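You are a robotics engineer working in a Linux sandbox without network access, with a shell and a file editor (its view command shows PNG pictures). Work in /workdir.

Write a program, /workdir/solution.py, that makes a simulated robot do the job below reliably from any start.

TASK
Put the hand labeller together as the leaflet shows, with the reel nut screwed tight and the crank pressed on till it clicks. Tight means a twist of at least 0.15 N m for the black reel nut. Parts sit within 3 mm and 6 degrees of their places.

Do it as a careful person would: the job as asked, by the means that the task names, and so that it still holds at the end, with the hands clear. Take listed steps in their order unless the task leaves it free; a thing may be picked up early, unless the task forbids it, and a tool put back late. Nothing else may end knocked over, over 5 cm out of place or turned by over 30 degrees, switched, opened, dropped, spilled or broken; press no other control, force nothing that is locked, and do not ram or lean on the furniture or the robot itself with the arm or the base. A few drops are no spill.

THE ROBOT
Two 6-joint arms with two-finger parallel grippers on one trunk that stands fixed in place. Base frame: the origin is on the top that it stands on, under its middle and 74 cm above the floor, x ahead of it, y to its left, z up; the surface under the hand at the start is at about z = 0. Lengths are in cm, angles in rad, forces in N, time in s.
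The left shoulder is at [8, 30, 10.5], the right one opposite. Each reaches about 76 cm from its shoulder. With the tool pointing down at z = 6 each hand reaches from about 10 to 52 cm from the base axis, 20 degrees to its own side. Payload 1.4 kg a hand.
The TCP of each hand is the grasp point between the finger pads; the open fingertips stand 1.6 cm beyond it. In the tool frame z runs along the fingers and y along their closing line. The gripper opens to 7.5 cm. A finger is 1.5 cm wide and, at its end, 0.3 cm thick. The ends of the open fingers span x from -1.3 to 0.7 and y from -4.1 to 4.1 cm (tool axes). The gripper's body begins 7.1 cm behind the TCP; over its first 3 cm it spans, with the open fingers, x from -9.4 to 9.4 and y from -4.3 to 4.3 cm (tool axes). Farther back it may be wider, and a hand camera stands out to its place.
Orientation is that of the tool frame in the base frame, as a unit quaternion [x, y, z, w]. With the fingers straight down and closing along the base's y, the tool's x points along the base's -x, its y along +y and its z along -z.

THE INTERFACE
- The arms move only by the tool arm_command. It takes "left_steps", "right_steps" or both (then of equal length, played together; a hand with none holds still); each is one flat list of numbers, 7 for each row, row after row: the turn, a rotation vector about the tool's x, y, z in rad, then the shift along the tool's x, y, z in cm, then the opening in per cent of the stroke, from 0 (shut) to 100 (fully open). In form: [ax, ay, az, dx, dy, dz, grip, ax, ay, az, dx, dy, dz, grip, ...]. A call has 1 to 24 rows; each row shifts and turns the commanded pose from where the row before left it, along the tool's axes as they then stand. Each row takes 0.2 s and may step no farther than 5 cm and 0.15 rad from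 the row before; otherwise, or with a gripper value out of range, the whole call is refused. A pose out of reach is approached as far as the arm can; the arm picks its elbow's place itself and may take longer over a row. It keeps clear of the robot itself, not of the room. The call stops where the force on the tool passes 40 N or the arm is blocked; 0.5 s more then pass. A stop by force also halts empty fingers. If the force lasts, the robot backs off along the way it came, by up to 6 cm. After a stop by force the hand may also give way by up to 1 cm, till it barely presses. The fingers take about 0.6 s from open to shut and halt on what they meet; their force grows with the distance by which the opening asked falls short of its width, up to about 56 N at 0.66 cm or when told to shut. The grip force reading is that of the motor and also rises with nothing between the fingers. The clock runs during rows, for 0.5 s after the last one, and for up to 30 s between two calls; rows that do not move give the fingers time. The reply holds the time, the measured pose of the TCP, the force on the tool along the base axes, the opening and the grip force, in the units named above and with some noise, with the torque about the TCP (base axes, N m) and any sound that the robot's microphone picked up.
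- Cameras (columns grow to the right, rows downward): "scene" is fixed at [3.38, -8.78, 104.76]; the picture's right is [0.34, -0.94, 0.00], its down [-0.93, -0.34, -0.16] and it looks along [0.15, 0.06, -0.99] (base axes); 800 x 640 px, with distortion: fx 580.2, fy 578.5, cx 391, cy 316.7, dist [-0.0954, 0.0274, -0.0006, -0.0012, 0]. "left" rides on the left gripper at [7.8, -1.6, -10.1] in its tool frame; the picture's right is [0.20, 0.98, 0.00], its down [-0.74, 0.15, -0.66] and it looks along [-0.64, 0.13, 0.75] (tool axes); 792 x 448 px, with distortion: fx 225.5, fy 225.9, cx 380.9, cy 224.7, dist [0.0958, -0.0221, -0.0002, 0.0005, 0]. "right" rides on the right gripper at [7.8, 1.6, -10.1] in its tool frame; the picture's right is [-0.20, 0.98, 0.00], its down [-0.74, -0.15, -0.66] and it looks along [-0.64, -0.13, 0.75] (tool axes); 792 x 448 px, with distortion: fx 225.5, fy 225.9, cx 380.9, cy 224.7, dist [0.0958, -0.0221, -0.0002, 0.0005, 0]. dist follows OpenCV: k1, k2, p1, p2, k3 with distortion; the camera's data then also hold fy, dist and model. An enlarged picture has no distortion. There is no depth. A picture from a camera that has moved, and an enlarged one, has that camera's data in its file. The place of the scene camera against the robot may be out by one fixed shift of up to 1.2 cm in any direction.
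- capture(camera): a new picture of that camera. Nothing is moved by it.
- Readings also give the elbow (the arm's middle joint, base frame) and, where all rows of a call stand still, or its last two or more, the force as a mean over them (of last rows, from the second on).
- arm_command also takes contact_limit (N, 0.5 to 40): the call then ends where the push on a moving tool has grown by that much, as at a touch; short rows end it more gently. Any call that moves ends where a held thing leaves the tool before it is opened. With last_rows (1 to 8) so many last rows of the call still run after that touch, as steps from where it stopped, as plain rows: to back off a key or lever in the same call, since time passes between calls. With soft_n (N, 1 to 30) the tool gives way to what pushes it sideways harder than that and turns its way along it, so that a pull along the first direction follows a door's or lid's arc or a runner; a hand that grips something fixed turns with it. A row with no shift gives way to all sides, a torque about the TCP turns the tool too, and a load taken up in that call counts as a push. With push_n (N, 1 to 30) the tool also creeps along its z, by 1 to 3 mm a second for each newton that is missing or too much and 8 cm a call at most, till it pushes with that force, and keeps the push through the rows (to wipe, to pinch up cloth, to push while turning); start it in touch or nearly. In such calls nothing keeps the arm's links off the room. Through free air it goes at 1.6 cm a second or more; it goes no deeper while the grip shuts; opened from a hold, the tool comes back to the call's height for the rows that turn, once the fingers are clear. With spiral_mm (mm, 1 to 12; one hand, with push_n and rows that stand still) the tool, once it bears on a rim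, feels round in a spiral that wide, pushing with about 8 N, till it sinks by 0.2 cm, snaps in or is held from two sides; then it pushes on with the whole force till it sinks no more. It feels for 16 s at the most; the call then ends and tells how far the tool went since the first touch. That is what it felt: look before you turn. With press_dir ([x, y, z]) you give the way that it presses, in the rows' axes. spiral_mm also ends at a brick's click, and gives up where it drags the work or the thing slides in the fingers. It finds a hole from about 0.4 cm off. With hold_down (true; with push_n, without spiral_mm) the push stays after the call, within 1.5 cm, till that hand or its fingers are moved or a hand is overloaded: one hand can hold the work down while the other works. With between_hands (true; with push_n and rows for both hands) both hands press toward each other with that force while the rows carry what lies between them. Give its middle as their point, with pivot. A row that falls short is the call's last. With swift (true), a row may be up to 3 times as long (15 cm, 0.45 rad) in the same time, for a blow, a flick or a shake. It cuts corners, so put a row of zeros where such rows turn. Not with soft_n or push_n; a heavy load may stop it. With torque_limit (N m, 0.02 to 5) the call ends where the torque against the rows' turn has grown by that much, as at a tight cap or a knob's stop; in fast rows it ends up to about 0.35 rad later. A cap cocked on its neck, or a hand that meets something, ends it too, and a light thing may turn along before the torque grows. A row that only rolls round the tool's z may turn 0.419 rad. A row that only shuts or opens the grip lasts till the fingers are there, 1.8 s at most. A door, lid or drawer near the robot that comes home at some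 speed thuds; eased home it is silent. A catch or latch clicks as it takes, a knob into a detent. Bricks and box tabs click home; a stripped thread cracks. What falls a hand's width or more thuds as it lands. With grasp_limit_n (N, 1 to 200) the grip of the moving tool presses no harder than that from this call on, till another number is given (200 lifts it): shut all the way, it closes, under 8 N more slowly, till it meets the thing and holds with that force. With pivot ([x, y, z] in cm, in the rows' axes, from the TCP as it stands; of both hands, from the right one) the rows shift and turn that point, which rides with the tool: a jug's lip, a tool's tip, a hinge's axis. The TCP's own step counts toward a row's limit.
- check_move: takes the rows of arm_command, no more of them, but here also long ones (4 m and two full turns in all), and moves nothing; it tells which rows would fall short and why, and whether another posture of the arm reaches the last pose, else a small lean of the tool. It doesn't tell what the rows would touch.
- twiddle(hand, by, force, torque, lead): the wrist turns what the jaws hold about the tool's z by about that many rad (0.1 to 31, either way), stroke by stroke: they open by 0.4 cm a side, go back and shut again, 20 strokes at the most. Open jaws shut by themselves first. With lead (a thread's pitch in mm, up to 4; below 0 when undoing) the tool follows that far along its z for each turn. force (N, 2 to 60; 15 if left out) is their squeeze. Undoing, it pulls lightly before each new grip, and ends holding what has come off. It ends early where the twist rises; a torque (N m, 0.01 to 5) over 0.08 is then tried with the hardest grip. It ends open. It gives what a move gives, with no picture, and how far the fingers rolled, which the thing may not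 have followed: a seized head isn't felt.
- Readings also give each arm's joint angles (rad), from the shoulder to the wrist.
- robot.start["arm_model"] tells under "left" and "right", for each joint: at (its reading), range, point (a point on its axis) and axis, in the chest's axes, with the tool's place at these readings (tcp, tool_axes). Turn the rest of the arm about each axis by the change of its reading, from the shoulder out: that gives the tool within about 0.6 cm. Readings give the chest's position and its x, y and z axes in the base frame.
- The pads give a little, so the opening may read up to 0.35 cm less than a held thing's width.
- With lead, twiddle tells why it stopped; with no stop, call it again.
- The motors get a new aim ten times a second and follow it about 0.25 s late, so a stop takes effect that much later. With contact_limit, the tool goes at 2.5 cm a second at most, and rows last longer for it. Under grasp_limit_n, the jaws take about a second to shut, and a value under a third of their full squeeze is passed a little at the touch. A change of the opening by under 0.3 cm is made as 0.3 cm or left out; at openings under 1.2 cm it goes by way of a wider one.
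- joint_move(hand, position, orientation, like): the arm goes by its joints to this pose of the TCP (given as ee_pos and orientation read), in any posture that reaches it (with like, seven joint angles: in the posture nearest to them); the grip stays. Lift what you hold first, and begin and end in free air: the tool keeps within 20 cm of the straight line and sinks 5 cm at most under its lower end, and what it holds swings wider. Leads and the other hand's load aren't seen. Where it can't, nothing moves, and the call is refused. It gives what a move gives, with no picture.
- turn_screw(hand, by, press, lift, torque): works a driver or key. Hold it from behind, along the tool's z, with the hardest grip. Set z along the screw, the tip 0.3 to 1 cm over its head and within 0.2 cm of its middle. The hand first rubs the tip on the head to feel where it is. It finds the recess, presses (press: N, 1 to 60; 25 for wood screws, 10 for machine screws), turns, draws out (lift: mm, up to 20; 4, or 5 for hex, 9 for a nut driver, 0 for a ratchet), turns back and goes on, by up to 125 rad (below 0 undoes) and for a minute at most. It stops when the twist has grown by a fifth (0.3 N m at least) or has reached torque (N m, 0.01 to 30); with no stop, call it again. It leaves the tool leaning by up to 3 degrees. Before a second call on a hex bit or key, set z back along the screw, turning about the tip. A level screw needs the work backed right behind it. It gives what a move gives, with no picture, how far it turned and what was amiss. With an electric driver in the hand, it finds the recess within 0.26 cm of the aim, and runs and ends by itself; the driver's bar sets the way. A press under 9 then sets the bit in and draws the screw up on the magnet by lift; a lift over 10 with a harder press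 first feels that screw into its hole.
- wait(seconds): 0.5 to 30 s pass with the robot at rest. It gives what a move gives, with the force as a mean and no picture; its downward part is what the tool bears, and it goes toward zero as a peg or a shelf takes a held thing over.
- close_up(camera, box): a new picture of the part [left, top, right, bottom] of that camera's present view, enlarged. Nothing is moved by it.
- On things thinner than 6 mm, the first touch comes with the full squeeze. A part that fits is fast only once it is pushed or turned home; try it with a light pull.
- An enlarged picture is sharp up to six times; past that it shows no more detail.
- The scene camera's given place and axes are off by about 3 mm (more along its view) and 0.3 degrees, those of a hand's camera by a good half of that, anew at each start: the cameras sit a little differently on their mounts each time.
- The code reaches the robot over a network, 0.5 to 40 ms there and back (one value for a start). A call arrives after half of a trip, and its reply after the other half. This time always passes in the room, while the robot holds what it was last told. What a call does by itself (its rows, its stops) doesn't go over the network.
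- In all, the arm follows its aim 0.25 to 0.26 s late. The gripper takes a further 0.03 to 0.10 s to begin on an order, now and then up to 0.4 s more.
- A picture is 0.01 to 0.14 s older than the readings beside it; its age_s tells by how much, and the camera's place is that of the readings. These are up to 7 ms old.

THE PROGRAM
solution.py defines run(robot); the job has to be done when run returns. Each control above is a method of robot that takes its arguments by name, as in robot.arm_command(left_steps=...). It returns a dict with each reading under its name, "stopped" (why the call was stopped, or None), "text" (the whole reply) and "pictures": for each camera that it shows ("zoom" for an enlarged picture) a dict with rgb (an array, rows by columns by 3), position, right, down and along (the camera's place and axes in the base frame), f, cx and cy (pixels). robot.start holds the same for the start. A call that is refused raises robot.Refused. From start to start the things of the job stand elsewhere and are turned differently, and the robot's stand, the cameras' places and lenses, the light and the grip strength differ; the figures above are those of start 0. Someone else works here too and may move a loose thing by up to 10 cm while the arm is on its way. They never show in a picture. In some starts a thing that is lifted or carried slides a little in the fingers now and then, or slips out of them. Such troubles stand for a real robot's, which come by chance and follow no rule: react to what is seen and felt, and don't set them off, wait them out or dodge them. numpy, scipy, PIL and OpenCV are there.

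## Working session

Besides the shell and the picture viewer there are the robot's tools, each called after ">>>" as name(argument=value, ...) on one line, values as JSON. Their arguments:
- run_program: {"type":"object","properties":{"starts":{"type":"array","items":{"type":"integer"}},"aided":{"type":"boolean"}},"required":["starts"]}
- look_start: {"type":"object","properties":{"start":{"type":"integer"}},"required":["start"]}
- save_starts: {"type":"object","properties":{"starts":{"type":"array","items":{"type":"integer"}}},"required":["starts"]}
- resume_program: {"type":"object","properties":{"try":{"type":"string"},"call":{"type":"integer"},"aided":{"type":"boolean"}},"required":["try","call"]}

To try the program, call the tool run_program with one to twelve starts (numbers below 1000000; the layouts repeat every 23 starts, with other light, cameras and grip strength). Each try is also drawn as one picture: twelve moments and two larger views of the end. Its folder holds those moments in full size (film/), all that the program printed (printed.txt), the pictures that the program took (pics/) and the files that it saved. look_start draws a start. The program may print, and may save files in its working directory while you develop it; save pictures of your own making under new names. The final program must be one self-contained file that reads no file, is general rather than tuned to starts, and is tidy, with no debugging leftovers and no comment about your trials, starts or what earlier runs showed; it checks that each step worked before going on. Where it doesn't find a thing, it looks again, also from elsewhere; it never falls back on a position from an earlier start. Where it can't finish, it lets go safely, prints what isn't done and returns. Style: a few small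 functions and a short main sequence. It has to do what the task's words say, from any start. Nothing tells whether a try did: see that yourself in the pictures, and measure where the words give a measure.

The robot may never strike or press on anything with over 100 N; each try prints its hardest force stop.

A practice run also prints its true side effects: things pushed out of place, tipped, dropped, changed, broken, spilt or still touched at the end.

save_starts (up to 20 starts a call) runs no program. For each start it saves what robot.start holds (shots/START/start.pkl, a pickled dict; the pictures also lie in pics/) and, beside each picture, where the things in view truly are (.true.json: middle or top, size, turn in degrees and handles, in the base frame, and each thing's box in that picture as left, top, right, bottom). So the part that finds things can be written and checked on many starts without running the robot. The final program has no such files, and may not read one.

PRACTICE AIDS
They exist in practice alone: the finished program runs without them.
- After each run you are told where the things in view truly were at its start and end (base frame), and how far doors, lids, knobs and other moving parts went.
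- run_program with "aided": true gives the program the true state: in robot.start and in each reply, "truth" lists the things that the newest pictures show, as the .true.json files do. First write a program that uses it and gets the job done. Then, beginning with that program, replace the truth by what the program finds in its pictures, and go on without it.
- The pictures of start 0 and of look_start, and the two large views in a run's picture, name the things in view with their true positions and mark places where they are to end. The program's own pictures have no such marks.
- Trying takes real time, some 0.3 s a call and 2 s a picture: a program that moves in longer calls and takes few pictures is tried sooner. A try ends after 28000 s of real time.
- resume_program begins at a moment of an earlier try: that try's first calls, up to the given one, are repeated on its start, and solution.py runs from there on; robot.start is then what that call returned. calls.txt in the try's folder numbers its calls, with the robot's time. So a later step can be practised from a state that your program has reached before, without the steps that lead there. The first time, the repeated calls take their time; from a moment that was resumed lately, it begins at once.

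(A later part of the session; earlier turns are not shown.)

```bash
cd /workdir/dev; cat d_vision.py e_finding.py
```

```text
# ---------------------------------------------------------------- fitting shapes to pictures

class View:
    """An enlarged (undistorted) picture with its camera's pose, and the bodies that may hide things in it."""

    def __init__(self, picture, camera=None, screens=()):
        self.camera = camera_pose(picture) if camera is None else camera
        self.f, self.centre = picture["f"], np.array([picture["cx"], picture["cy"]])
        self.image, self.screens = picture["rgb"].astype(np.float32), list(screens)
        self.size = np.array(self.image.shape[1::-1])
        self.slopes = {}

    def behind(self, screens):
        """The same view with more bodies that may hide things."""
        view = copy.copy(self)
        view.screens = self.screens + screens
        return view

    def project(self, points):
        local = place(inv(self.camera), points)
        return self.f * local[..., :2] / np.maximum(local[..., 2:], 1e-3) + self.centre

    def scale(self, at):
        """Pixels per cm at a pose."""
        return self.f / norm(at[:3, 3] - self.camera[:3, 3])

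    def ray(self, pixels):
        flat = (np.asarray(pixels, float) - self.centre) / self.f
        return np.concatenate([flat, np.ones_like(flat[..., :1])], -1) @ self.camera[:3, :3].T

    def on_level(self, pixels, height):
        ray = self.ray(pixels)
        return self.camera[:3, 3] + ray * (height - self.camera[2, 3]) / ray[..., 2:]

    def holds(self, pixels, border=3):
        return ((pixels > border) & (pixels < self.size - 1 - border)).all(-1)

    def edge_strength(self, pixels, normals, level):
        """Colour change across the normals at pixels (points x steps x 2), in units of the picture's grain."""
        if level not in self.slopes:
            image = self.image
            for _ in range(level):
                image = cv2.pyrDown(image)
            image = cv2.GaussianBlur(image, (0, 0), 0.8)
            gx, gy = cv2.Sobel(image, -1, 1, 0), cv2.Sobel(image, -1, 0, 1)
            self.slopes[level] = gx, gy, np.median(norm(gx[::3, ::3], axis=2)) + 1.5
        gx, gy, grain = self.slopes[level]
        at = (pixels / 2 ** level).astype(np.float32)
        gx, gy = (cv2.remap(g, at, None, cv2.INTER_LINEAR) for g in (gx, gy))
        nx, ny = normals.T[:, :, None, None].astype(np.float32)
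        across, along = norm(gx * nx + gy * ny, axis=2), norm(gy * nx - gx * ny, axis=2)
        return np.maximum(across - along, 0) * self.holds(pixels) / grain


def camera_pose(picture):
    axes = Rotation.from_matrix(np.column_stack([picture["right"], picture["down"], picture["along"]]))
    return pose(picture["position"], axes.as_rotvec())


def enlarge(robot, name, camera, points=None):
    """An enlarged picture of the part of a camera's view that holds these points, or of all of it."""
    lens = robot.start["pictures"][name]
    size = np.array(lens["rgb"].shape[1::-1])
    low, high = np.zeros(2), size
    if points is not None:
        local = place(inv(camera), points)
        flat = np.clip(local[:, :2] / np.maximum(local[:, 2:], 0.1), -1.6, 1.6)
        square = np.sum(flat ** 2, 1, keepdims=True)
        pixels = flat * (1 + lens["dist"][0] * square + lens["dist"][1] * square ** 2) * lens["f"] + (lens["cx"], lens["cy"])
        low, high = np.clip(pixels.min(0), 0, size), np.clip(pixels.max(0), 0, size)
    half = size / 2 * np.clip(1.1 * ((high - low) / size).max(), 1 / 6, 1)
    middle = np.clip((low + high) / 2, half, size - half)
    return robot.close_up(camera=name, box=[int(v) for v in np.r_[middle - half, middle + half]])["pictures"]["zoom"]


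def around(middle, radius):
    return middle + radius * np.vstack([np.eye(3), -np.eye(3)])


def contour(view, shape, at, spacing):
    """The visible edge points of a shape at a pose: places and directions in its own frame, and weights."""
    eye = place(inv(at), view.camera[:3, 3])
    found = [solid.outline(eye, spacing * min(1.0, solid.radius ** 0.5) if solid.weight else np.inf) for solid in shape]
    points, tangents = (np.concatenate(part) for part in zip(*found))
    owner = np.repeat(np.arange(len(shape)), [len(p) for p, _ in found])
    world = place(at, points)
    keep = view.holds(view.project(world)) & (norm(np.cross(tangents, unit(eye - points)), axis=1) > 0.15)
    for index, solid in enumerate(shape):
        keep &= ~solid.hides(points, eye, -0.01) | (owner == index)
    for solids, where, margin in view.screens:
        back = inv(where)
        for solid in solids:
            keep &= ~solid.hides(place(back, world), place(back, view.camera[:3, 3]), margin)
    view.last = owner[keep], np.concatenate([s.last[0] for s in shape])[keep], np.concatenate([s.last[1] for s in shape])[keep]  # DEV
    return points[keep], tangents[keep], np.array([solid.weight for solid in shape])[owner[keep]]


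class Matches:
    """The picture's edges found within reach (cm) across a shape's contour."""

    STEPS = np.arange(-9, 10)

    def __init__(self, view, shape, at, reach, spacing):
        self.view = view
        self.points, tangents, self.weights = contour(view, shape, at, spacing)
        world = place(at, self.points)
        self.pixels = view.project(world)
        along = unit(view.project(world + 0.01 * tangents @ at[:3, :3].T) - self.pixels)
        self.normals = along[:, ::-1] * [1, -1]
        self.offsets = self.strength = np.zeros((len(world), len(self.STEPS) - 2))
        self.stride = 1.0
        if len(world):
            self.stride = max(0.7, reach * view.f / np.median(norm(world - view.camera[:3, 3], axis=1)) / 8)
            line = self.pixels[:, None] + self.stride * self.STEPS[:, None] * self.normals[:, None]
            s = view.edge_strength(line, self.normals, int(np.clip(np.log2(self.stride) + 0.2, 0, 4)))
            before, here, after = s[:, :-2], s[:, 1:-1], s[:, 2:]
            self.offsets = self.stride * (self.STEPS[1:-1] + 0.5 * (before - after) / np.minimum(before - 2 * here + after, -1e-6))
            self.strength = ((here > before) & (here >= after)) * here ** 2 / (here ** 2 + 25)
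            self.strength *= np.sqrt(here / (here.max(1, keepdims=True) + 1e-6))

    def pull(self, at, width):
        """Per point: the way (pixels) to the likely edge, the trust in it, and how a step of the pose moves it."""
        world = place(at, self.points)
        shift = np.sum((self.view.project(world) - self.pixels) * self.normals, 1)
        miss = self.offsets - shift[:, None]
        chance = self.strength * np.exp(-0.5 * (miss / (width * self.stride)) ** 2)
        total = chance.sum(1)
        local = place(inv(self.view.camera), world)
        slope = np.column_stack([self.normals, -np.sum(self.normals * local[:, :2], 1) / local[:, 2]])
        slope = (self.view.f / local[:, 2:] * slope) @ self.view.camera[:3, :3].T
        jacobian = np.hstack([np.cross(world - at[:3, 3], slope), slope])
        return (chance * miss).sum(1) / (total + 1e-9), total / (total + 0.15), jacobian


class Fit:
    """A fitted pose with its covariance, and the share (score) of the contour's weight that lies on edges."""

    def __init__(self, at, cov, score, seen):
        self.at, self.cov, self.score, self.seen = at, cov, score, seen


def fit(views, shape, prior, cov, reaches, start=None, spacing=None):
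    """The pose near prior that lays the shape's contour on the edges of the pictures."""
    at, belief = (prior if start is None else start), inv(cov)
    for reach in reaches:
        matches = [Matches(view, shape, at, reach, spacing or min(0.3, 12 / view.scale(at))) for view in views]
        for width in (4, 3, 2, 1.5, 1, 0.8, 0.8):
            information, wanted = belief.copy(), belief @ gap(at, prior)
            for match in matches:
                miss, trust, jacobian = match.pull(at, width)
                weighted = jacobian.T * (0.1 * trust * match.weights / (width * match.stride) ** 2)
                information += weighted @ jacobian
                wanted += weighted @ miss
            at = nudge(at, np.linalg.solve(information, wanted))
    seen = sum(match.weights.sum() for match in matches)
    found = sum(match.pull(at, 0.8)[1] @ match.weights for match in matches)
    return Fit(at, inv(information), found / (seen + 1e-6), seen)


def spread(turn, shift, lever=np.zeros(3)):
    """A covariance from the spreads of turn (rad) and shift (cm), each one number or three, of a point at lever."""
    carry = np.eye(6)
    carry[3:, :3] = np.cross(lever, np.eye(3)).T
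    return carry @ np.diag(np.r_[np.ones(3) * turn, np.ones(3) * shift] ** 2) @ carry.T


def best_fit(views, shape, priors, cov, reaches, keep=3, jitters=0):
    """Fit roughly from each of several poses, and from random ones about them, then finely from the best."""
    steps = np.vstack([np.zeros(6), 0.7 * RANDOM.multivariate_normal(np.zeros(6), cov, jitters)])
    spacing = np.clip(30 / views[0].scale(priors[0]), 0.2, max(0.4, max(solid.radius for solid in shape) / 15))
    rough = [(fit(views, shape, prior, cov, reaches[:1], nudge(prior, step), spacing), prior) for prior in priors for step in steps]
    rough.sort(key=lambda pair: -pair[0].score)
    return max((fit(views, shape, prior, cov, reaches[1:], first.at) for first, prior in rough[:keep]), key=lambda f: f.score)


# ---------------------------------------------------------------- finding things by their colour

def likeness(colours, colour, darker=0.3, brighter=0.25, tint=0.06):
    """How well (0 to 1) colours match a colour, given how much darker, brighter or tinted they may look."""
    seen, wanted = np.log(colours + 15), np.log(colour + 15)
    bright = (seen - wanted).mean(-1)
    hue = norm(seen - wanted - bright[..., None], axis=-1) / (tint * (1 + 6 * np.std(wanted, axis=-1) * 3 ** 0.5))
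    return np.exp(-0.5 * (hue ** 2 + (bright / np.where(bright < 0, darker, brighter)) ** 2))


class Map:
    """A picture redrawn as the table seen from straight above, without what the robot (balls) hides."""

    CELL, LEVEL = 0.25, 1.6
    GRID = np.stack(np.meshgrid(np.arange(-4, 64, CELL), np.arange(-60, 60, CELL), LEVEL, indexing="ij"), -1)[:, :, 0]

    def __init__(self, view, balls):
        self.view = view
        hidden = np.zeros(view.image.shape[:2], np.uint8)
        for ball in balls[place(inv(view.camera), balls[:, :3])[:, 2] > balls[:, 3] + 1]:
            radius = (ball[3] + 0.8) * view.f / norm(ball[:3] - view.camera[:3, 3])
            cv2.circle(hidden, view.project(ball[:3]).astype(int).tolist(), int(radius), 1, -1)
        pixels = view.project(self.GRID).astype(np.float32)
        self.shown = view.holds(pixels) & (cv2.remap(hidden, pixels, None, cv2.INTER_NEAREST) == 0)
        self.colours = cv2.remap(view.image, pixels, None, cv2.INTER_LINEAR) + 1

    def slab(self, tint, half_x, half_y, headings, height):
        """The pose of the rectangle within whose rim a tint (weights of log red, green, blue) stands out most."""
        tinted = np.log(self.colours + 15) @ tint
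        tinted = np.where(self.shown, np.clip(tinted - np.median(tinted[self.shown]), -0.25, 0.25), 0).astype(np.float32)
        reach = int((np.hypot(half_x, half_y) + 3) / self.CELL)
        cells = np.stack(np.mgrid[-reach:reach + 1, -reach:reach + 1], -1) * self.CELL
        found = []
        for heading in headings:
            core, inner, outer = (within(spin(Z, heading), cells, half_x + d, half_y + d) for d in (-2, 0, 2))
            kernel = (inner & ~core) / (inner & ~core).sum() - (outer & ~inner) / (outer & ~inner).sum()
            match = cv2.filter2D(tinted, -1, kernel, borderType=cv2.BORDER_CONSTANT)
            found.append((match.max(), *self.GRID[np.unravel_index(match.argmax(), match.shape)][:2], heading))
        _, x, y, heading = max(found)
        return pose((x, y, height), heading * Z)

    def balance(self, board, base):
        """Take the light's colour and unevenness out, and leave out the leaflet and the robot's stand."""
        ground = np.where(within(board, self.GRID, 33, 15)[..., None], WOOD, TABLE)
        ground[within(base, self.GRID, 13, 7.5)] = GREEN
        self.shown &= ~within(board @ pose((0, 40, 0)), self.GRID, 25, 23) & (norm(self.GRID[..., :2], axis=2) > 5.5)
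        self.shown &= within(board, self.GRID, 54, 35)
        for shoulder in SHOULDER.values():
            self.shown &= ~within(pose(shoulder), self.GRID, 4, 10.5)
        light = self.colours / ground
        light[~self.shown] = np.median(light[self.shown], axis=0) if self.shown.any() else 1
        self.colours /= cv2.resize(median_filter(light[3::6, 3::6], (13, 13, 1)), self.shown.shape[::-1])
        bare = likeness(self.colours, ground, 0.1, 0.06, 0.03)
        rim = within(board, self.GRID, 34, 16) & ~within(board, self.GRID, 32, 14)
        bare[rim] = np.maximum(*(likeness(self.colours[rim], colour, 0.1, 0.06, 0.03) for colour in (WOOD, TABLE)))
        self.odd = (1 - bare) * self.shown

    def spots(self, kind, taken, most=6):
        """Places, the likeliest first, where a patch of the kind's colour and size stands out on all sides."""
        like = likeness(self.colours, kind.colour) * self.odd
        size = kind.shape[0].half[0] / self.CELL
        disc = cv2.getStructuringElement(cv2.MORPH_ELLIPSE, (2 * int(size) + 1,) * 2)
        rim = cv2.GaussianBlur(like + 0.3 * ~self.shown, (0, 0), 0.2 * size)
        ring = [np.roll(rim, ((1.3 * size + 3) * way[:2, 0]).round().astype(int), (0, 1)) for way in SPINS[::2]]
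        contrast = cv2.filter2D(like, -1, disc / disc.sum()) - np.percentile(ring, 70, axis=0)
        for middle, radius in taken:
            contrast[norm((self.GRID - middle)[..., :2], axis=2) < radius] = 0
        while most and contrast.max() > 0.06:
            spot = self.GRID[np.unravel_index(contrast.argmax(), contrast.shape)]
            contrast[norm(self.GRID - spot, axis=2) < kind.shape[0].radius + 1] = 0
            most -= 1
            yield spot

    def cells(self, points):
        cells = (self.view.on_level(self.view.project(points), self.LEVEL) - self.GRID[0, 0])[:, :2] / self.CELL
        return tuple(np.clip(cells.round().astype(int), 0, np.array(self.shown.shape) - 1).T)

    def shows(self, point):
        return self.shown[self.cells(around(point, 1.5))].all()

    def agreement(self, kind, at):
        """How well the colours within the outline of a part's first solid match the part."""
        solid = kind.shape[0]
        cells = self.cells(place(at, solid.middle + 0.7 * (solid.points - solid.middle)))
        return (likeness(self.colours[cells], kind.colour) * self.odd[cells]).mean()


def identify(view, kind, spot, ground, effort=1):
    """The best fit of a part, resting in any of its ways, that shows its first solid at spot."""
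    fits = []
    for rest in kind.rests:
        upright = kind.round and abs(rest[2, 2]) > 0.99
        poses = SPINS[:1 if upright else None:2] @ rest
        middles = place(poses, kind.shape[0].middle[None])[:, 0]
        poses[:, :3, 3] += view.on_level(view.project(spot), ground + middles[0, 2]) - middles
        off = 0.3 + 0.2 * kind.shape[0].radius
        cov = spread((0.18, 0.18, 0.3), (off, off, 0.4))
        fits.append(best_fit([view], kind.shape, poses, cov, (1.5 * off, 0.5, 0.25, 0.12), 4, effort * (12 if upright else 1)))
    return max(fits, key=lambda f: f.score + 0.07 * (f is fits[0]))


def unspun(kind, at, like):
    """A round part's pose, turned about its own axis to be most like another."""
    turn = inv(at) @ like
    return at @ spin(Z, kind.round * np.arctan2(turn[1, 0] - turn[0, 1], turn[0, 0] + turn[1, 1]))


def laid_flat(kind, at, ground):
    """The pose nearest to at in which a part rests on a level surface."""
    ups = np.array([(rest @ twin)[2, :3] for rest in kind.rests for twin in kind.twins]) @ at[:3, :3].T
    up = ups[ups[:, 2].argmax()]
    flat = spin(unit(np.cross(up, Z)), angle_between(up, Z)) @ at
    flat[:2, 3] += (place(at, kind.middle) - place(flat, kind.middle))[:2]
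    flat[2, 3] += ground - place(flat, kind.points)[:, 2].min()
    return flat


def track(views, kind, at, cov):
    """Fit a part in one view after the other; the score is that of the last."""
    for view in views:
        reach = np.clip(np.trace(cov[3:, 3:]) ** 0.5 + kind.radius * np.trace(cov[:3, :3]) ** 0.5 / 3, 0.25, 1.2)
        found = best_fit([view], kind.shape, [at], cov, np.geomspace(reach, 0.07, 4), jitters=int(15 * reach))
        at = found.at = unspun(kind, found.at, at)
        cov = found.cov + spread(0.2 * DEG, (0.05, 0.05, 0.025))
    return found


def likelier(plain, free):
    """The fit with the tighter prior, unless the other is clearly better."""
    return plain if plain.score > free.score - 0.06 else free
```

```bash
cd /workdir/dev; cat f_arm.py g_bench.py h_travel.py
```

```text
# ---------------------------------------------------------------- moving an arm

class Trouble(Exception):
    """A step went otherwise than planned."""


class Kinematics:
    """An arm's true kinematics for a set of errors.

    These are the offsets of its six joints, the give of four of them per N m, the tilt of its foot,
    the TCP's shift at the home pose, the tool's turn and shift on the last link, and the play of the first joint.
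    """

    USUAL = np.r_[np.zeros(6), np.array([0.04, 0.08, 0.5, 1.1, 0, -1]) * DEG, np.zeros(9), 0.15 * DEG]
    DOUBT = np.r_[np.array([0.5, 0.6, 0.7, 2.4, 2.0, 2.2, 0.02, 0.04, 0.2, 0.4, 0.4, 0.3]) * DEG, 0.2, 0.2, 0.2,
                  np.full(3, 0.15 * DEG), 0.08, 0.08, 0.1, 0.05 * DEG]
    HOME = np.array([0, 0.45, 1.45, 1.25, 0, 0])

    def __init__(self, hand, errors):
        self.hand, self.errors = hand, errors
        self.foot, self.tip = pose(turn=(*errors[10:12], 0)), pose(errors[18:21], errors[15:18])
        self.play = errors[21] * np.eye(6)[0]
        self.foot[:3, 3] = (link_poses(hand, self.HOME)[-1] - self.tool(self.joints(self.HOME, 0)))[:3, 3] + errors[12:15]

    def offsets(self, q):
        return self.errors[:6] + (self.errors[6:10] * weight_torques(self.hand, q)) @ np.eye(4, 6, 1)

    def frames(self, q):
        frames = [self.foot @ link for link in link_poses(self.hand, q)]
        return frames[:-1] + [frames[-1] @ self.tip]

    def tool(self, q):
        return self.frames(q)[-1]

    def joints(self, motors, slack):
        """The true joint angles; slack (-1 to 1) tells against which side of its play the first motor lies."""
        return motors + self.offsets(motors) - slack * self.play

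    def motors(self, q, slack):
        return q - self.offsets(q - self.offsets(q)) + np.multiply.outer(slack, self.play)

    def solve(self, tools):
        return joints_for(self.hand, inv(self.foot) @ tools @ inv(self.tip), self.errors[:6])


def slack_along(angles, slack, play):
    """The slack of a joint with this much play at each of a row of angles."""
    return np.array(list(itertools.accumulate(np.diff(angles), lambda s, d: np.clip(s + d / play, -1, 1), initial=slack)))


class Arm:
    """One arm, moved and seen in true poses: its readings are corrected by the errors learnt so far."""

    def __init__(self, robot, hand):
        self.robot, self.hand, self.model = robot, hand, Kinematics(hand, Kinematics.USUAL)
        self.opening, self.held, self.hold, self.first_hold = STROKE, None, None, None
        self.slack = 0.0
        self.take(robot.start)
        self.mount = self.given_mount = inv(link_poses(hand, self.motors)[-1]) @ camera_pose(robot.start["pictures"][hand])

    def take(self, reply):
        turn = Rotation.from_quat(reply[self.hand + "_orientation"]).as_rotvec()
        self.motors = joints_for(self.hand, pose(reply[self.hand + "_ee_pos"], turn))[0]
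        self.width, self.reply = reply[self.hand + "_width"], reply
        return reply

    @property
    def q(self):
        return self.model.joints(self.motors, self.slack)

    @property
    def tool(self):
        return self.model.tool(self.q)

    def balls(self, q, width=None, load=None):
        """Balls that fill the upper arm, the forearm, and the hand with its load (balls in the tool's frame)."""
        frames = self.model.frames(q)
        hand = hand_balls(max(self.width, self.opening) if width is None else width, SIDE[self.hand])
        return (*arm_balls(frames), carried(frames[-1], hand if load is None else np.vstack([hand, load])))

    def drive(self, motors, **options):
        """One call that takes the motors from where they are through these angles, a row for each."""
        motors = np.vstack([self.motors, motors])
        tools = link_poses(self.hand, motors)[-1]
        steps = inv(tools[:-1]) @ tools[1:]
        rows = np.hstack([turn_of(steps), steps[:, :3, 3]])
        rows /= np.maximum(np.maximum(norm(rows[:, :3], axis=1) / 0.149, norm(rows[:, 3:], axis=1) / 4.9), 1)[:, None]
        rows = np.column_stack([rows, np.full(len(rows), 100 * self.opening / STROKE)])
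        reply = self.take(self.robot.arm_command(**{self.hand + "_steps": rows.round(5).ravel().tolist()}, **options))
        swings = np.r_[motors[0, 0], motors[1:, 0] - motors[-1, 0] + self.motors[0]]
        self.slack = slack_along(swings if np.ptp(swings) > 2 * DEG else swings[[0, -1]], self.slack, 0.15 * DEG)[-1]
        return reply["stopped"]

    def follow(self, way, stride=3.5, **options):
        """Move through joint angles, easing in and out; tells why it stopped on the way, if it did."""
        way = np.vstack([self.q, way])
        way = np.vstack([np.linspace(a, b, 40, endpoint=False) for a, b in zip(way, way[1:])] + [way[-1]])
        motors = self.model.motors(way, slack_along(way[:, 0], self.slack, 0.04 * DEG))
        tools = link_poses(self.hand, motors)[-1]
        steps = inv(tools[:-1]) @ tools[1:]
        effort = np.maximum(norm(steps[:, :3, 3], axis=1) / stride, norm(turn_of(steps), axis=1) / 0.13)
        effort = np.cumsum(np.r_[0, effort + 1e-9])
        calls = np.linspace(0, effort[-1], 2 + int(effort[-1] / 20))
        for first, last in zip(calls, calls[1:]):
            count = np.arange(int(min(3 * (last - first) + 1, last - first + 3)))
            pace = np.cumsum(np.minimum(np.minimum(count + 1, count[::-1] + 1), 3))
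            marks = first + (last - first) * pace / pace[-1]
            stopped = self.drive(np.column_stack([np.interp(marks, effort, joint) for joint in motors.T]), **options)
            if stopped:
                return stopped
        return None

    def glide(self, goal, stride=1.5, **options):
        """Move the tool straight to a pose."""
        start = self.tool
        path, margin = self.model.solve(np.array([nudge(start, share * gap(start, goal)) for share in np.linspace(0.2, 1, 5)]))
        if margin.min() < -0.03:
            raise Trouble("the arm can't get there")
        return self.follow(path, stride, **options)

    def settle(self, goal, within_cm=0.15, **options):
        """Glide to a pose, and again while the arm comes to rest beside it."""
        for _ in range(7):
            miss = gap(self.tool, goal)
            if norm(miss * (5, 5, 5, 1, 1, 0.5)) < within_cm:
                return
            if self.glide(goal, **options):
                raise Trouble("the hand met something")
        if norm(gap(self.tool, goal)[3:]) > within_cm + 0.3:
            raise Trouble("the arm doesn't get there")

    def grip(self, opening, **options):
        self.opening = min(opening, STROKE)
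        self.drive(self.motors, **options)

    def look(self, points=None):
        """A view by the hand's camera, enlarged about these points."""
        picture = enlarge(self.robot, self.hand, self.tool @ self.mount, points)
        self.motors = joints_for(self.hand, camera_pose(picture) @ inv(self.given_mount))[0]
        view = View(picture, self.tool @ self.mount, [(finger_shape(self.width), self.tool, 0.12)])
        view.tool = self.tool
        return view

    def find_mount(self):
        """Measure where the camera sits on the hand, by the fingers in its pictures."""
        shifts = []
        for opening in (2.0, 5.0):
            self.grip(opening)
            view = self.look(place(self.tool, around(-0.5 * Z, np.array([1.5, opening / 2 + 0.5, 2.2]))))
            view.camera, view.screens = self.given_mount, []
            cov = spread(0.002, 0.15, self.given_mount[:3, 3])
            shifts.append(best_fit([view], finger_shape(self.width), ONLY, cov, (0.4, 0.2, 0.1, 0.07), jitters=8))
            note("mount", self.hand, fmt(shifts[-1].at), round(shifts[-1].score, 2))  # DEV
        weights = [inv(found.cov) for found in shifts]
        mean = np.linalg.solve(sum(weights), sum(w @ gap(np.eye(4), found.at) for w, found in zip(weights, shifts)))
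        self.mount = inv(nudge(np.eye(4), mean)) @ self.given_mount


# ---------------------------------------------------------------- what is where

class Thing:
    """A part at a pose."""

    def __init__(self, kind, at):
        self.kind, self.at = kind, at

    @property
    def middle(self):
        return place(self.at, self.kind.middle)


def hull_of(balls):
    corners = np.array(list(itertools.product((-0.75, 0.75), repeat=3)))
    return Solid((balls[:, None, :3] + balls[:, None, 3:] * np.vstack([corners[[0, 3, 5, 6]], around(0, 1.1)])).reshape(-1, 3))


class Bench:
    """The arms, the board, the base with the parts fitted so far (in its frame), and the loose parts."""

    BASE_DOUBT = np.array([0.015, 1.0, 1.0])
    ROOM = [box((-60, 120), (-120, 120), (-5, 0)), *STAND]

    def __init__(self, robot):
        self.robot, self.arms = robot, [Arm(robot, hand) for hand in HANDS]
        self.camera = camera_pose(robot.start["pictures"]["scene"])
        self.board = self.base = None
        self.loose, self.fitted, self.mistaken = [], [], []
        self.cov = np.diag(np.r_[self.BASE_DOUBT, Kinematics.DOUBT, Kinematics.DOUBT] ** 2)

    def other(self, arm):
        return self.arms[arm is self.arms[0]]

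    def missing(self, kind):
        """How many parts of a kind are neither fitted, held nor known to lie somewhere."""
        things = self.loose + self.fitted + [arm.held for arm in self.arms if arm.held]
        return sum(step.kind is kind for step in JOB) - sum(thing.kind is kind for thing in things)

    def machine(self):
        return BASE + [solid for thing in self.fitted for solid in moved(thing.kind.shape, thing.at)]

    def bodies(self, arm=None, but=None):
        """All that an arm must keep clear of."""
        bodies = [(self.ROOM, np.eye(4))] + [(thing.kind.shape, thing.at) for thing in self.loose if thing is not but]
        if self.board is not None:
            bodies += [(BOARD + SURROUNDINGS, self.board), (self.machine(), self.base)]
        if arm:
            other = self.other(arm)
            bodies.append(([hull_of(balls) for balls in other.balls(other.q)], np.eye(4)))
        return bodies

    def ground(self, point):
        """The height of the level surface under a point."""
        return BASE_FOOT + BASE_TOP if within(self.base, point, 13, 7.5) else BOARD_TOP * float(within(self.board, point, 33, 15))

    def look(self, points=None):
        return View(enlarge(self.robot, "scene", self.camera, points), self.camera)

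    def chart(self, view):
        return Map(view, np.vstack([balls for arm in self.arms for balls in arm.balls(arm.q)]))

    def find_board(self):
        """Find the board, and level the scene camera by it."""
        view = self.look()
        guess = self.chart(view).slab((1, 0, -1), 33, 15, np.arange(-120, -59, 2.5) * DEG, 0)
        found = best_fit([view], BOARD, [guess], spread((0.01, 0.01, 0.03), 1), (2, 1, 0.6, 0.4), jitters=6)
        note("board", fmt(found.at), round(found.score, 2))  # DEV
        if found.score < 0.3:
            raise Trouble("the board isn't to be seen")
        self.camera = levelled(found.at, 0) @ inv(found.at) @ self.camera
        return levelled(found.at, 0)

    def find_base(self):
        """Find the base, either way round, with the scene camera."""
        guess = self.chart(self.look()).slab((-0.5, 1, -0.5), 13, 7.5, np.arange(0, 180, 5) * DEG, BASE_FOOT)
        view = self.look(place(guess, BASE[0].points * 1.1))
        found = best_fit([view], self.machine(), guess @ SPINS[::12], spread((0.003, 0.003, 0.05), (1, 1, 0.02)), (1.5, 0.7, 0.4, 0.2), jitters=4)
        note("base", fmt(found.at), round(found.score, 2))  # DEV
        if found.score < 0.3:
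            raise Trouble("the base isn't to be seen")
        self.base = levelled(found.at, BASE_FOOT)
        self.cov[:3], self.cov[:, :3] = 0, 0
        self.cov[:3, :3] = np.diag(self.BASE_DOUBT ** 2)

    def believe(self, step):
        """The base's pose and the arms' kinematics after a step in all that self.cov covers."""
        return (nudge(self.base, np.r_[0, 0, step[:3], 0]),
                [Kinematics(arm.hand, arm.model.errors + part) for arm, part in zip(self.arms, np.split(step[3:], 2))])

    def sight_base(self, arm, views):
        """Fit the base in views from the hand's present pose, learn from it, and give the base's pose in the tool's frame."""
        tool = arm.tool
        self.cov[:3, :3] += np.diag([0.001, 0.02, 0.02]) ** 2

        def expected(step):
            base, models = self.believe(step)
            model = models[self.arms.index(arm)]
            return tool @ inv(model.tool(model.joints(arm.motors, arm.slack))) @ base

        step, noise = np.zeros(len(self.cov)), spread(0.15 * DEG, 0.05, tool[:3, 3] - self.base[:3, 3])
        slope = np.column_stack([gap(self.base, expected(d)) / 1e-4 for d in 1e-4 * np.eye(len(step))])
        doubt = slope @ self.cov @ slope.T + noise
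        reach = np.clip(1.5 * np.trace(doubt[3:, 3:]) ** 0.5, 0.5, 3.5)
        hiding = [(thing.kind.shape, thing.at, 0.4) for thing in self.loose]
        hiding += [(arm.held.kind.shape, tool @ arm.hold, 0.15)] if arm.held else []
        shown = [view.behind(hiding) for view in views]
        for boldness in (1, 3):
            found = best_fit(shown, self.machine(), [self.base], 4 * boldness * doubt, np.geomspace(reach, 0.1, 5),
                             jitters=int(8 * boldness * reach))
            if found.score > 0.55:
                break
        miss = gap(self.base, found.at)
        surprise = miss @ inv(doubt + found.cov) @ miss
        note("sight", arm.hand, f"score {found.score:.2f} seen {found.seen:.0f} reach {reach:.1f} chi {surprise:.0f}", fmt(inv(self.base) @ found.at))  # DEV
        picture("base", shown, [(self.machine(), found.at)])  # DEV
        if found.score < 0.45 or found.seen < 60:
            raise Trouble("the base isn't where it was")
        if surprise > 40:
            self.cov[:3, :3] += np.diag(miss[2:5] ** 2)
            noise *= 4
        gain = self.cov @ slope.T @ inv(slope @ self.cov @ slope.T + noise + found.cov)
        for _ in range(3):
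            step = gain @ (gap(expected(step), found.at) + slope @ step)
        self.cov -= gain @ slope @ self.cov
        self.base, (self.arms[0].model, self.arms[1].model) = self.believe(step)
        return inv(tool) @ found.at


# ---------------------------------------------------------------- getting about

def clearances(arm, q, bodies, width=None, load=None):
    """The least distance of the arm, at these joint angles, from each solid of bodies and from its own upper arm."""
    upper, fore, hand = arm.balls(np.atleast_2d(q), width, load)
    rough = hand[:, (hand[0, :, 3] > 1) | (np.arange(hand.shape[1]) % 8 == 0), None]
    own = norm(rough[..., :3] - upper[:, None, :, :3], axis=-1) - rough[..., 3] - upper[:, None, :, 3]
    return np.r_[gaps(np.concatenate([fore, hand], 1), bodies), min(own.min(), 3.0)]


def load_of(kind, hold):
    """Balls that fill a held part, in the tool's frame."""
    points = np.vstack([s.middle + share * (s.points[::1 + len(s.points) // 16] - s.middle)
                        for s in kind.shape if not s.inner for share in ((1, 1, 1), (0.4, 0.4, 1))])
    return np.column_stack([place(hold, points), np.full(len(points), 0.2)])


def raised(arm, q, height):
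    """Joint angles with the tool at least this high, straight above its place as far as the joints allow."""
    tool = arm.model.tool(q)
    if tool[2, 3] >= height:
        return q
    tool[2, 3] = height
    return np.clip(arm.model.solve(tool)[0], np.minimum(q, LOWEST + (0.1, 0.1, 0.55, 0.1, 0.1, 0.1)), np.maximum(q, HIGHEST - 0.1))


def travel(bench, arm, goal):
    """Take the arm to these joint angles by a way that is high and clear."""
    bodies, start = bench.bodies(arm), arm.q
    load = load_of(arm.held.kind, arm.hold) if arm.held else None
    ends = clearances(arm, np.array([start, goal]), bodies, load=load)
    needed = np.minimum(2.0, ends - 0.25 * np.abs(ends) - 0.1)
    for attempt in range(80):
        height = (13, 17, 23)[attempt % 3]
        way = [start, raised(arm, start, height), raised(arm, goal, height), goal]
        if attempt >= 3:
            way.insert(2, np.clip((way[1] + way[2]) / 2 + RANDOM.normal(0, 0.2 + attempt / 150, 6), LOWEST + 0.3, HIGHEST - 0.3))
        legs = (np.linspace(a, b, 3 + int(10 * np.abs(a - b).max())) for a, b in zip(way, way[1:]))
        if all(arm.model.solve(arm.model.tool(leg))[1].min() > -0.05
               and (clearances(arm, leg, bodies, load=load) > needed).all() for leg in legs):
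            note("travel", arm.hand, attempt, goal.round(2))  # DEV
            if arm.follow(way[1:]):
                raise Trouble("the arm was stopped on its way")
            return
    raise Trouble("there is no clear way for the arm")


def park(bench, arm, swing=0.1):
    """Fold the arm up over its shoulder, out of the other's way and of the scene camera's."""
    goal = np.array([swing * SIDE[arm.hand], -0.7, 1.7, 0.2, 0, 0])
    if np.abs(arm.q - goal).max() > 0.15:
        travel(bench, arm, goal)


def viewpoints(bench, arm, target, count):
    """Joint angles, each unlike the ones before, at which the hand's camera looks at a point from well above the parts."""
    q = RANDOM.uniform((-1.7, -0.6, 0.6, -0.2, -0.6, -1.5), (1.7, 1.3, 2.8, 1.35, 0.6, 1.5), (20000, 6))
    tools = arm.model.tool(q)
    cameras = tools @ arm.mount
    rays = target - cameras[:, :3, 3]
    off_axis, distance = angle_between(rays, cameras[:, :3, 2]), norm(rays, axis=1)
    usable = (tools[:, 2, 3] > 12) & (tools[:, 2, 2] < -0.75) & (angle_between(rays, -Z) < 0.9)
    q = q[np.argsort(off_axis + distance / 25 + 9 * ~usable)[:40]]
    bodies, apart = bench.bodies(arm), np.linspace(9, 8, len(q))
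    while count and apart.max() > 0:
        best = apart.argmax()
        apart[best] = 0
        if clearances(arm, q[best], bodies).min() > 2.5:
            apart, count = np.minimum(apart, norm(q - q[best], axis=1)), count - 1
            yield q[best]


def calibrate(bench):
    """Learn each arm's errors from views of the base, and bring the scene camera into line with the arms."""
    first = bench.base
    for arm in bench.arms:
        arm.find_mount()
        seen = 0
        for q in viewpoints(bench, arm, bench.base[:3, 3], 8):
            travel(bench, arm, q)
            try:
                bench.sight_base(arm, [arm.look(place(bench.base, BASE[0].points * 1.2))])
                seen += 1
            except Trouble:
                continue
            if seen == 4:
                break
        park(bench, arm)
        note("errors", arm.hand, (arm.model.errors[:12] / DEG).round(1), arm.model.errors[12:15].round(2), arm.model.errors[18:21].round(2), (arm.model.errors[21] / DEG).round(2), fmt(bench.base))  # DEV
    shift = bench.base @ inv(first)
    bench.camera, bench.board = shift @ bench.camera, shift @ bench.board
```

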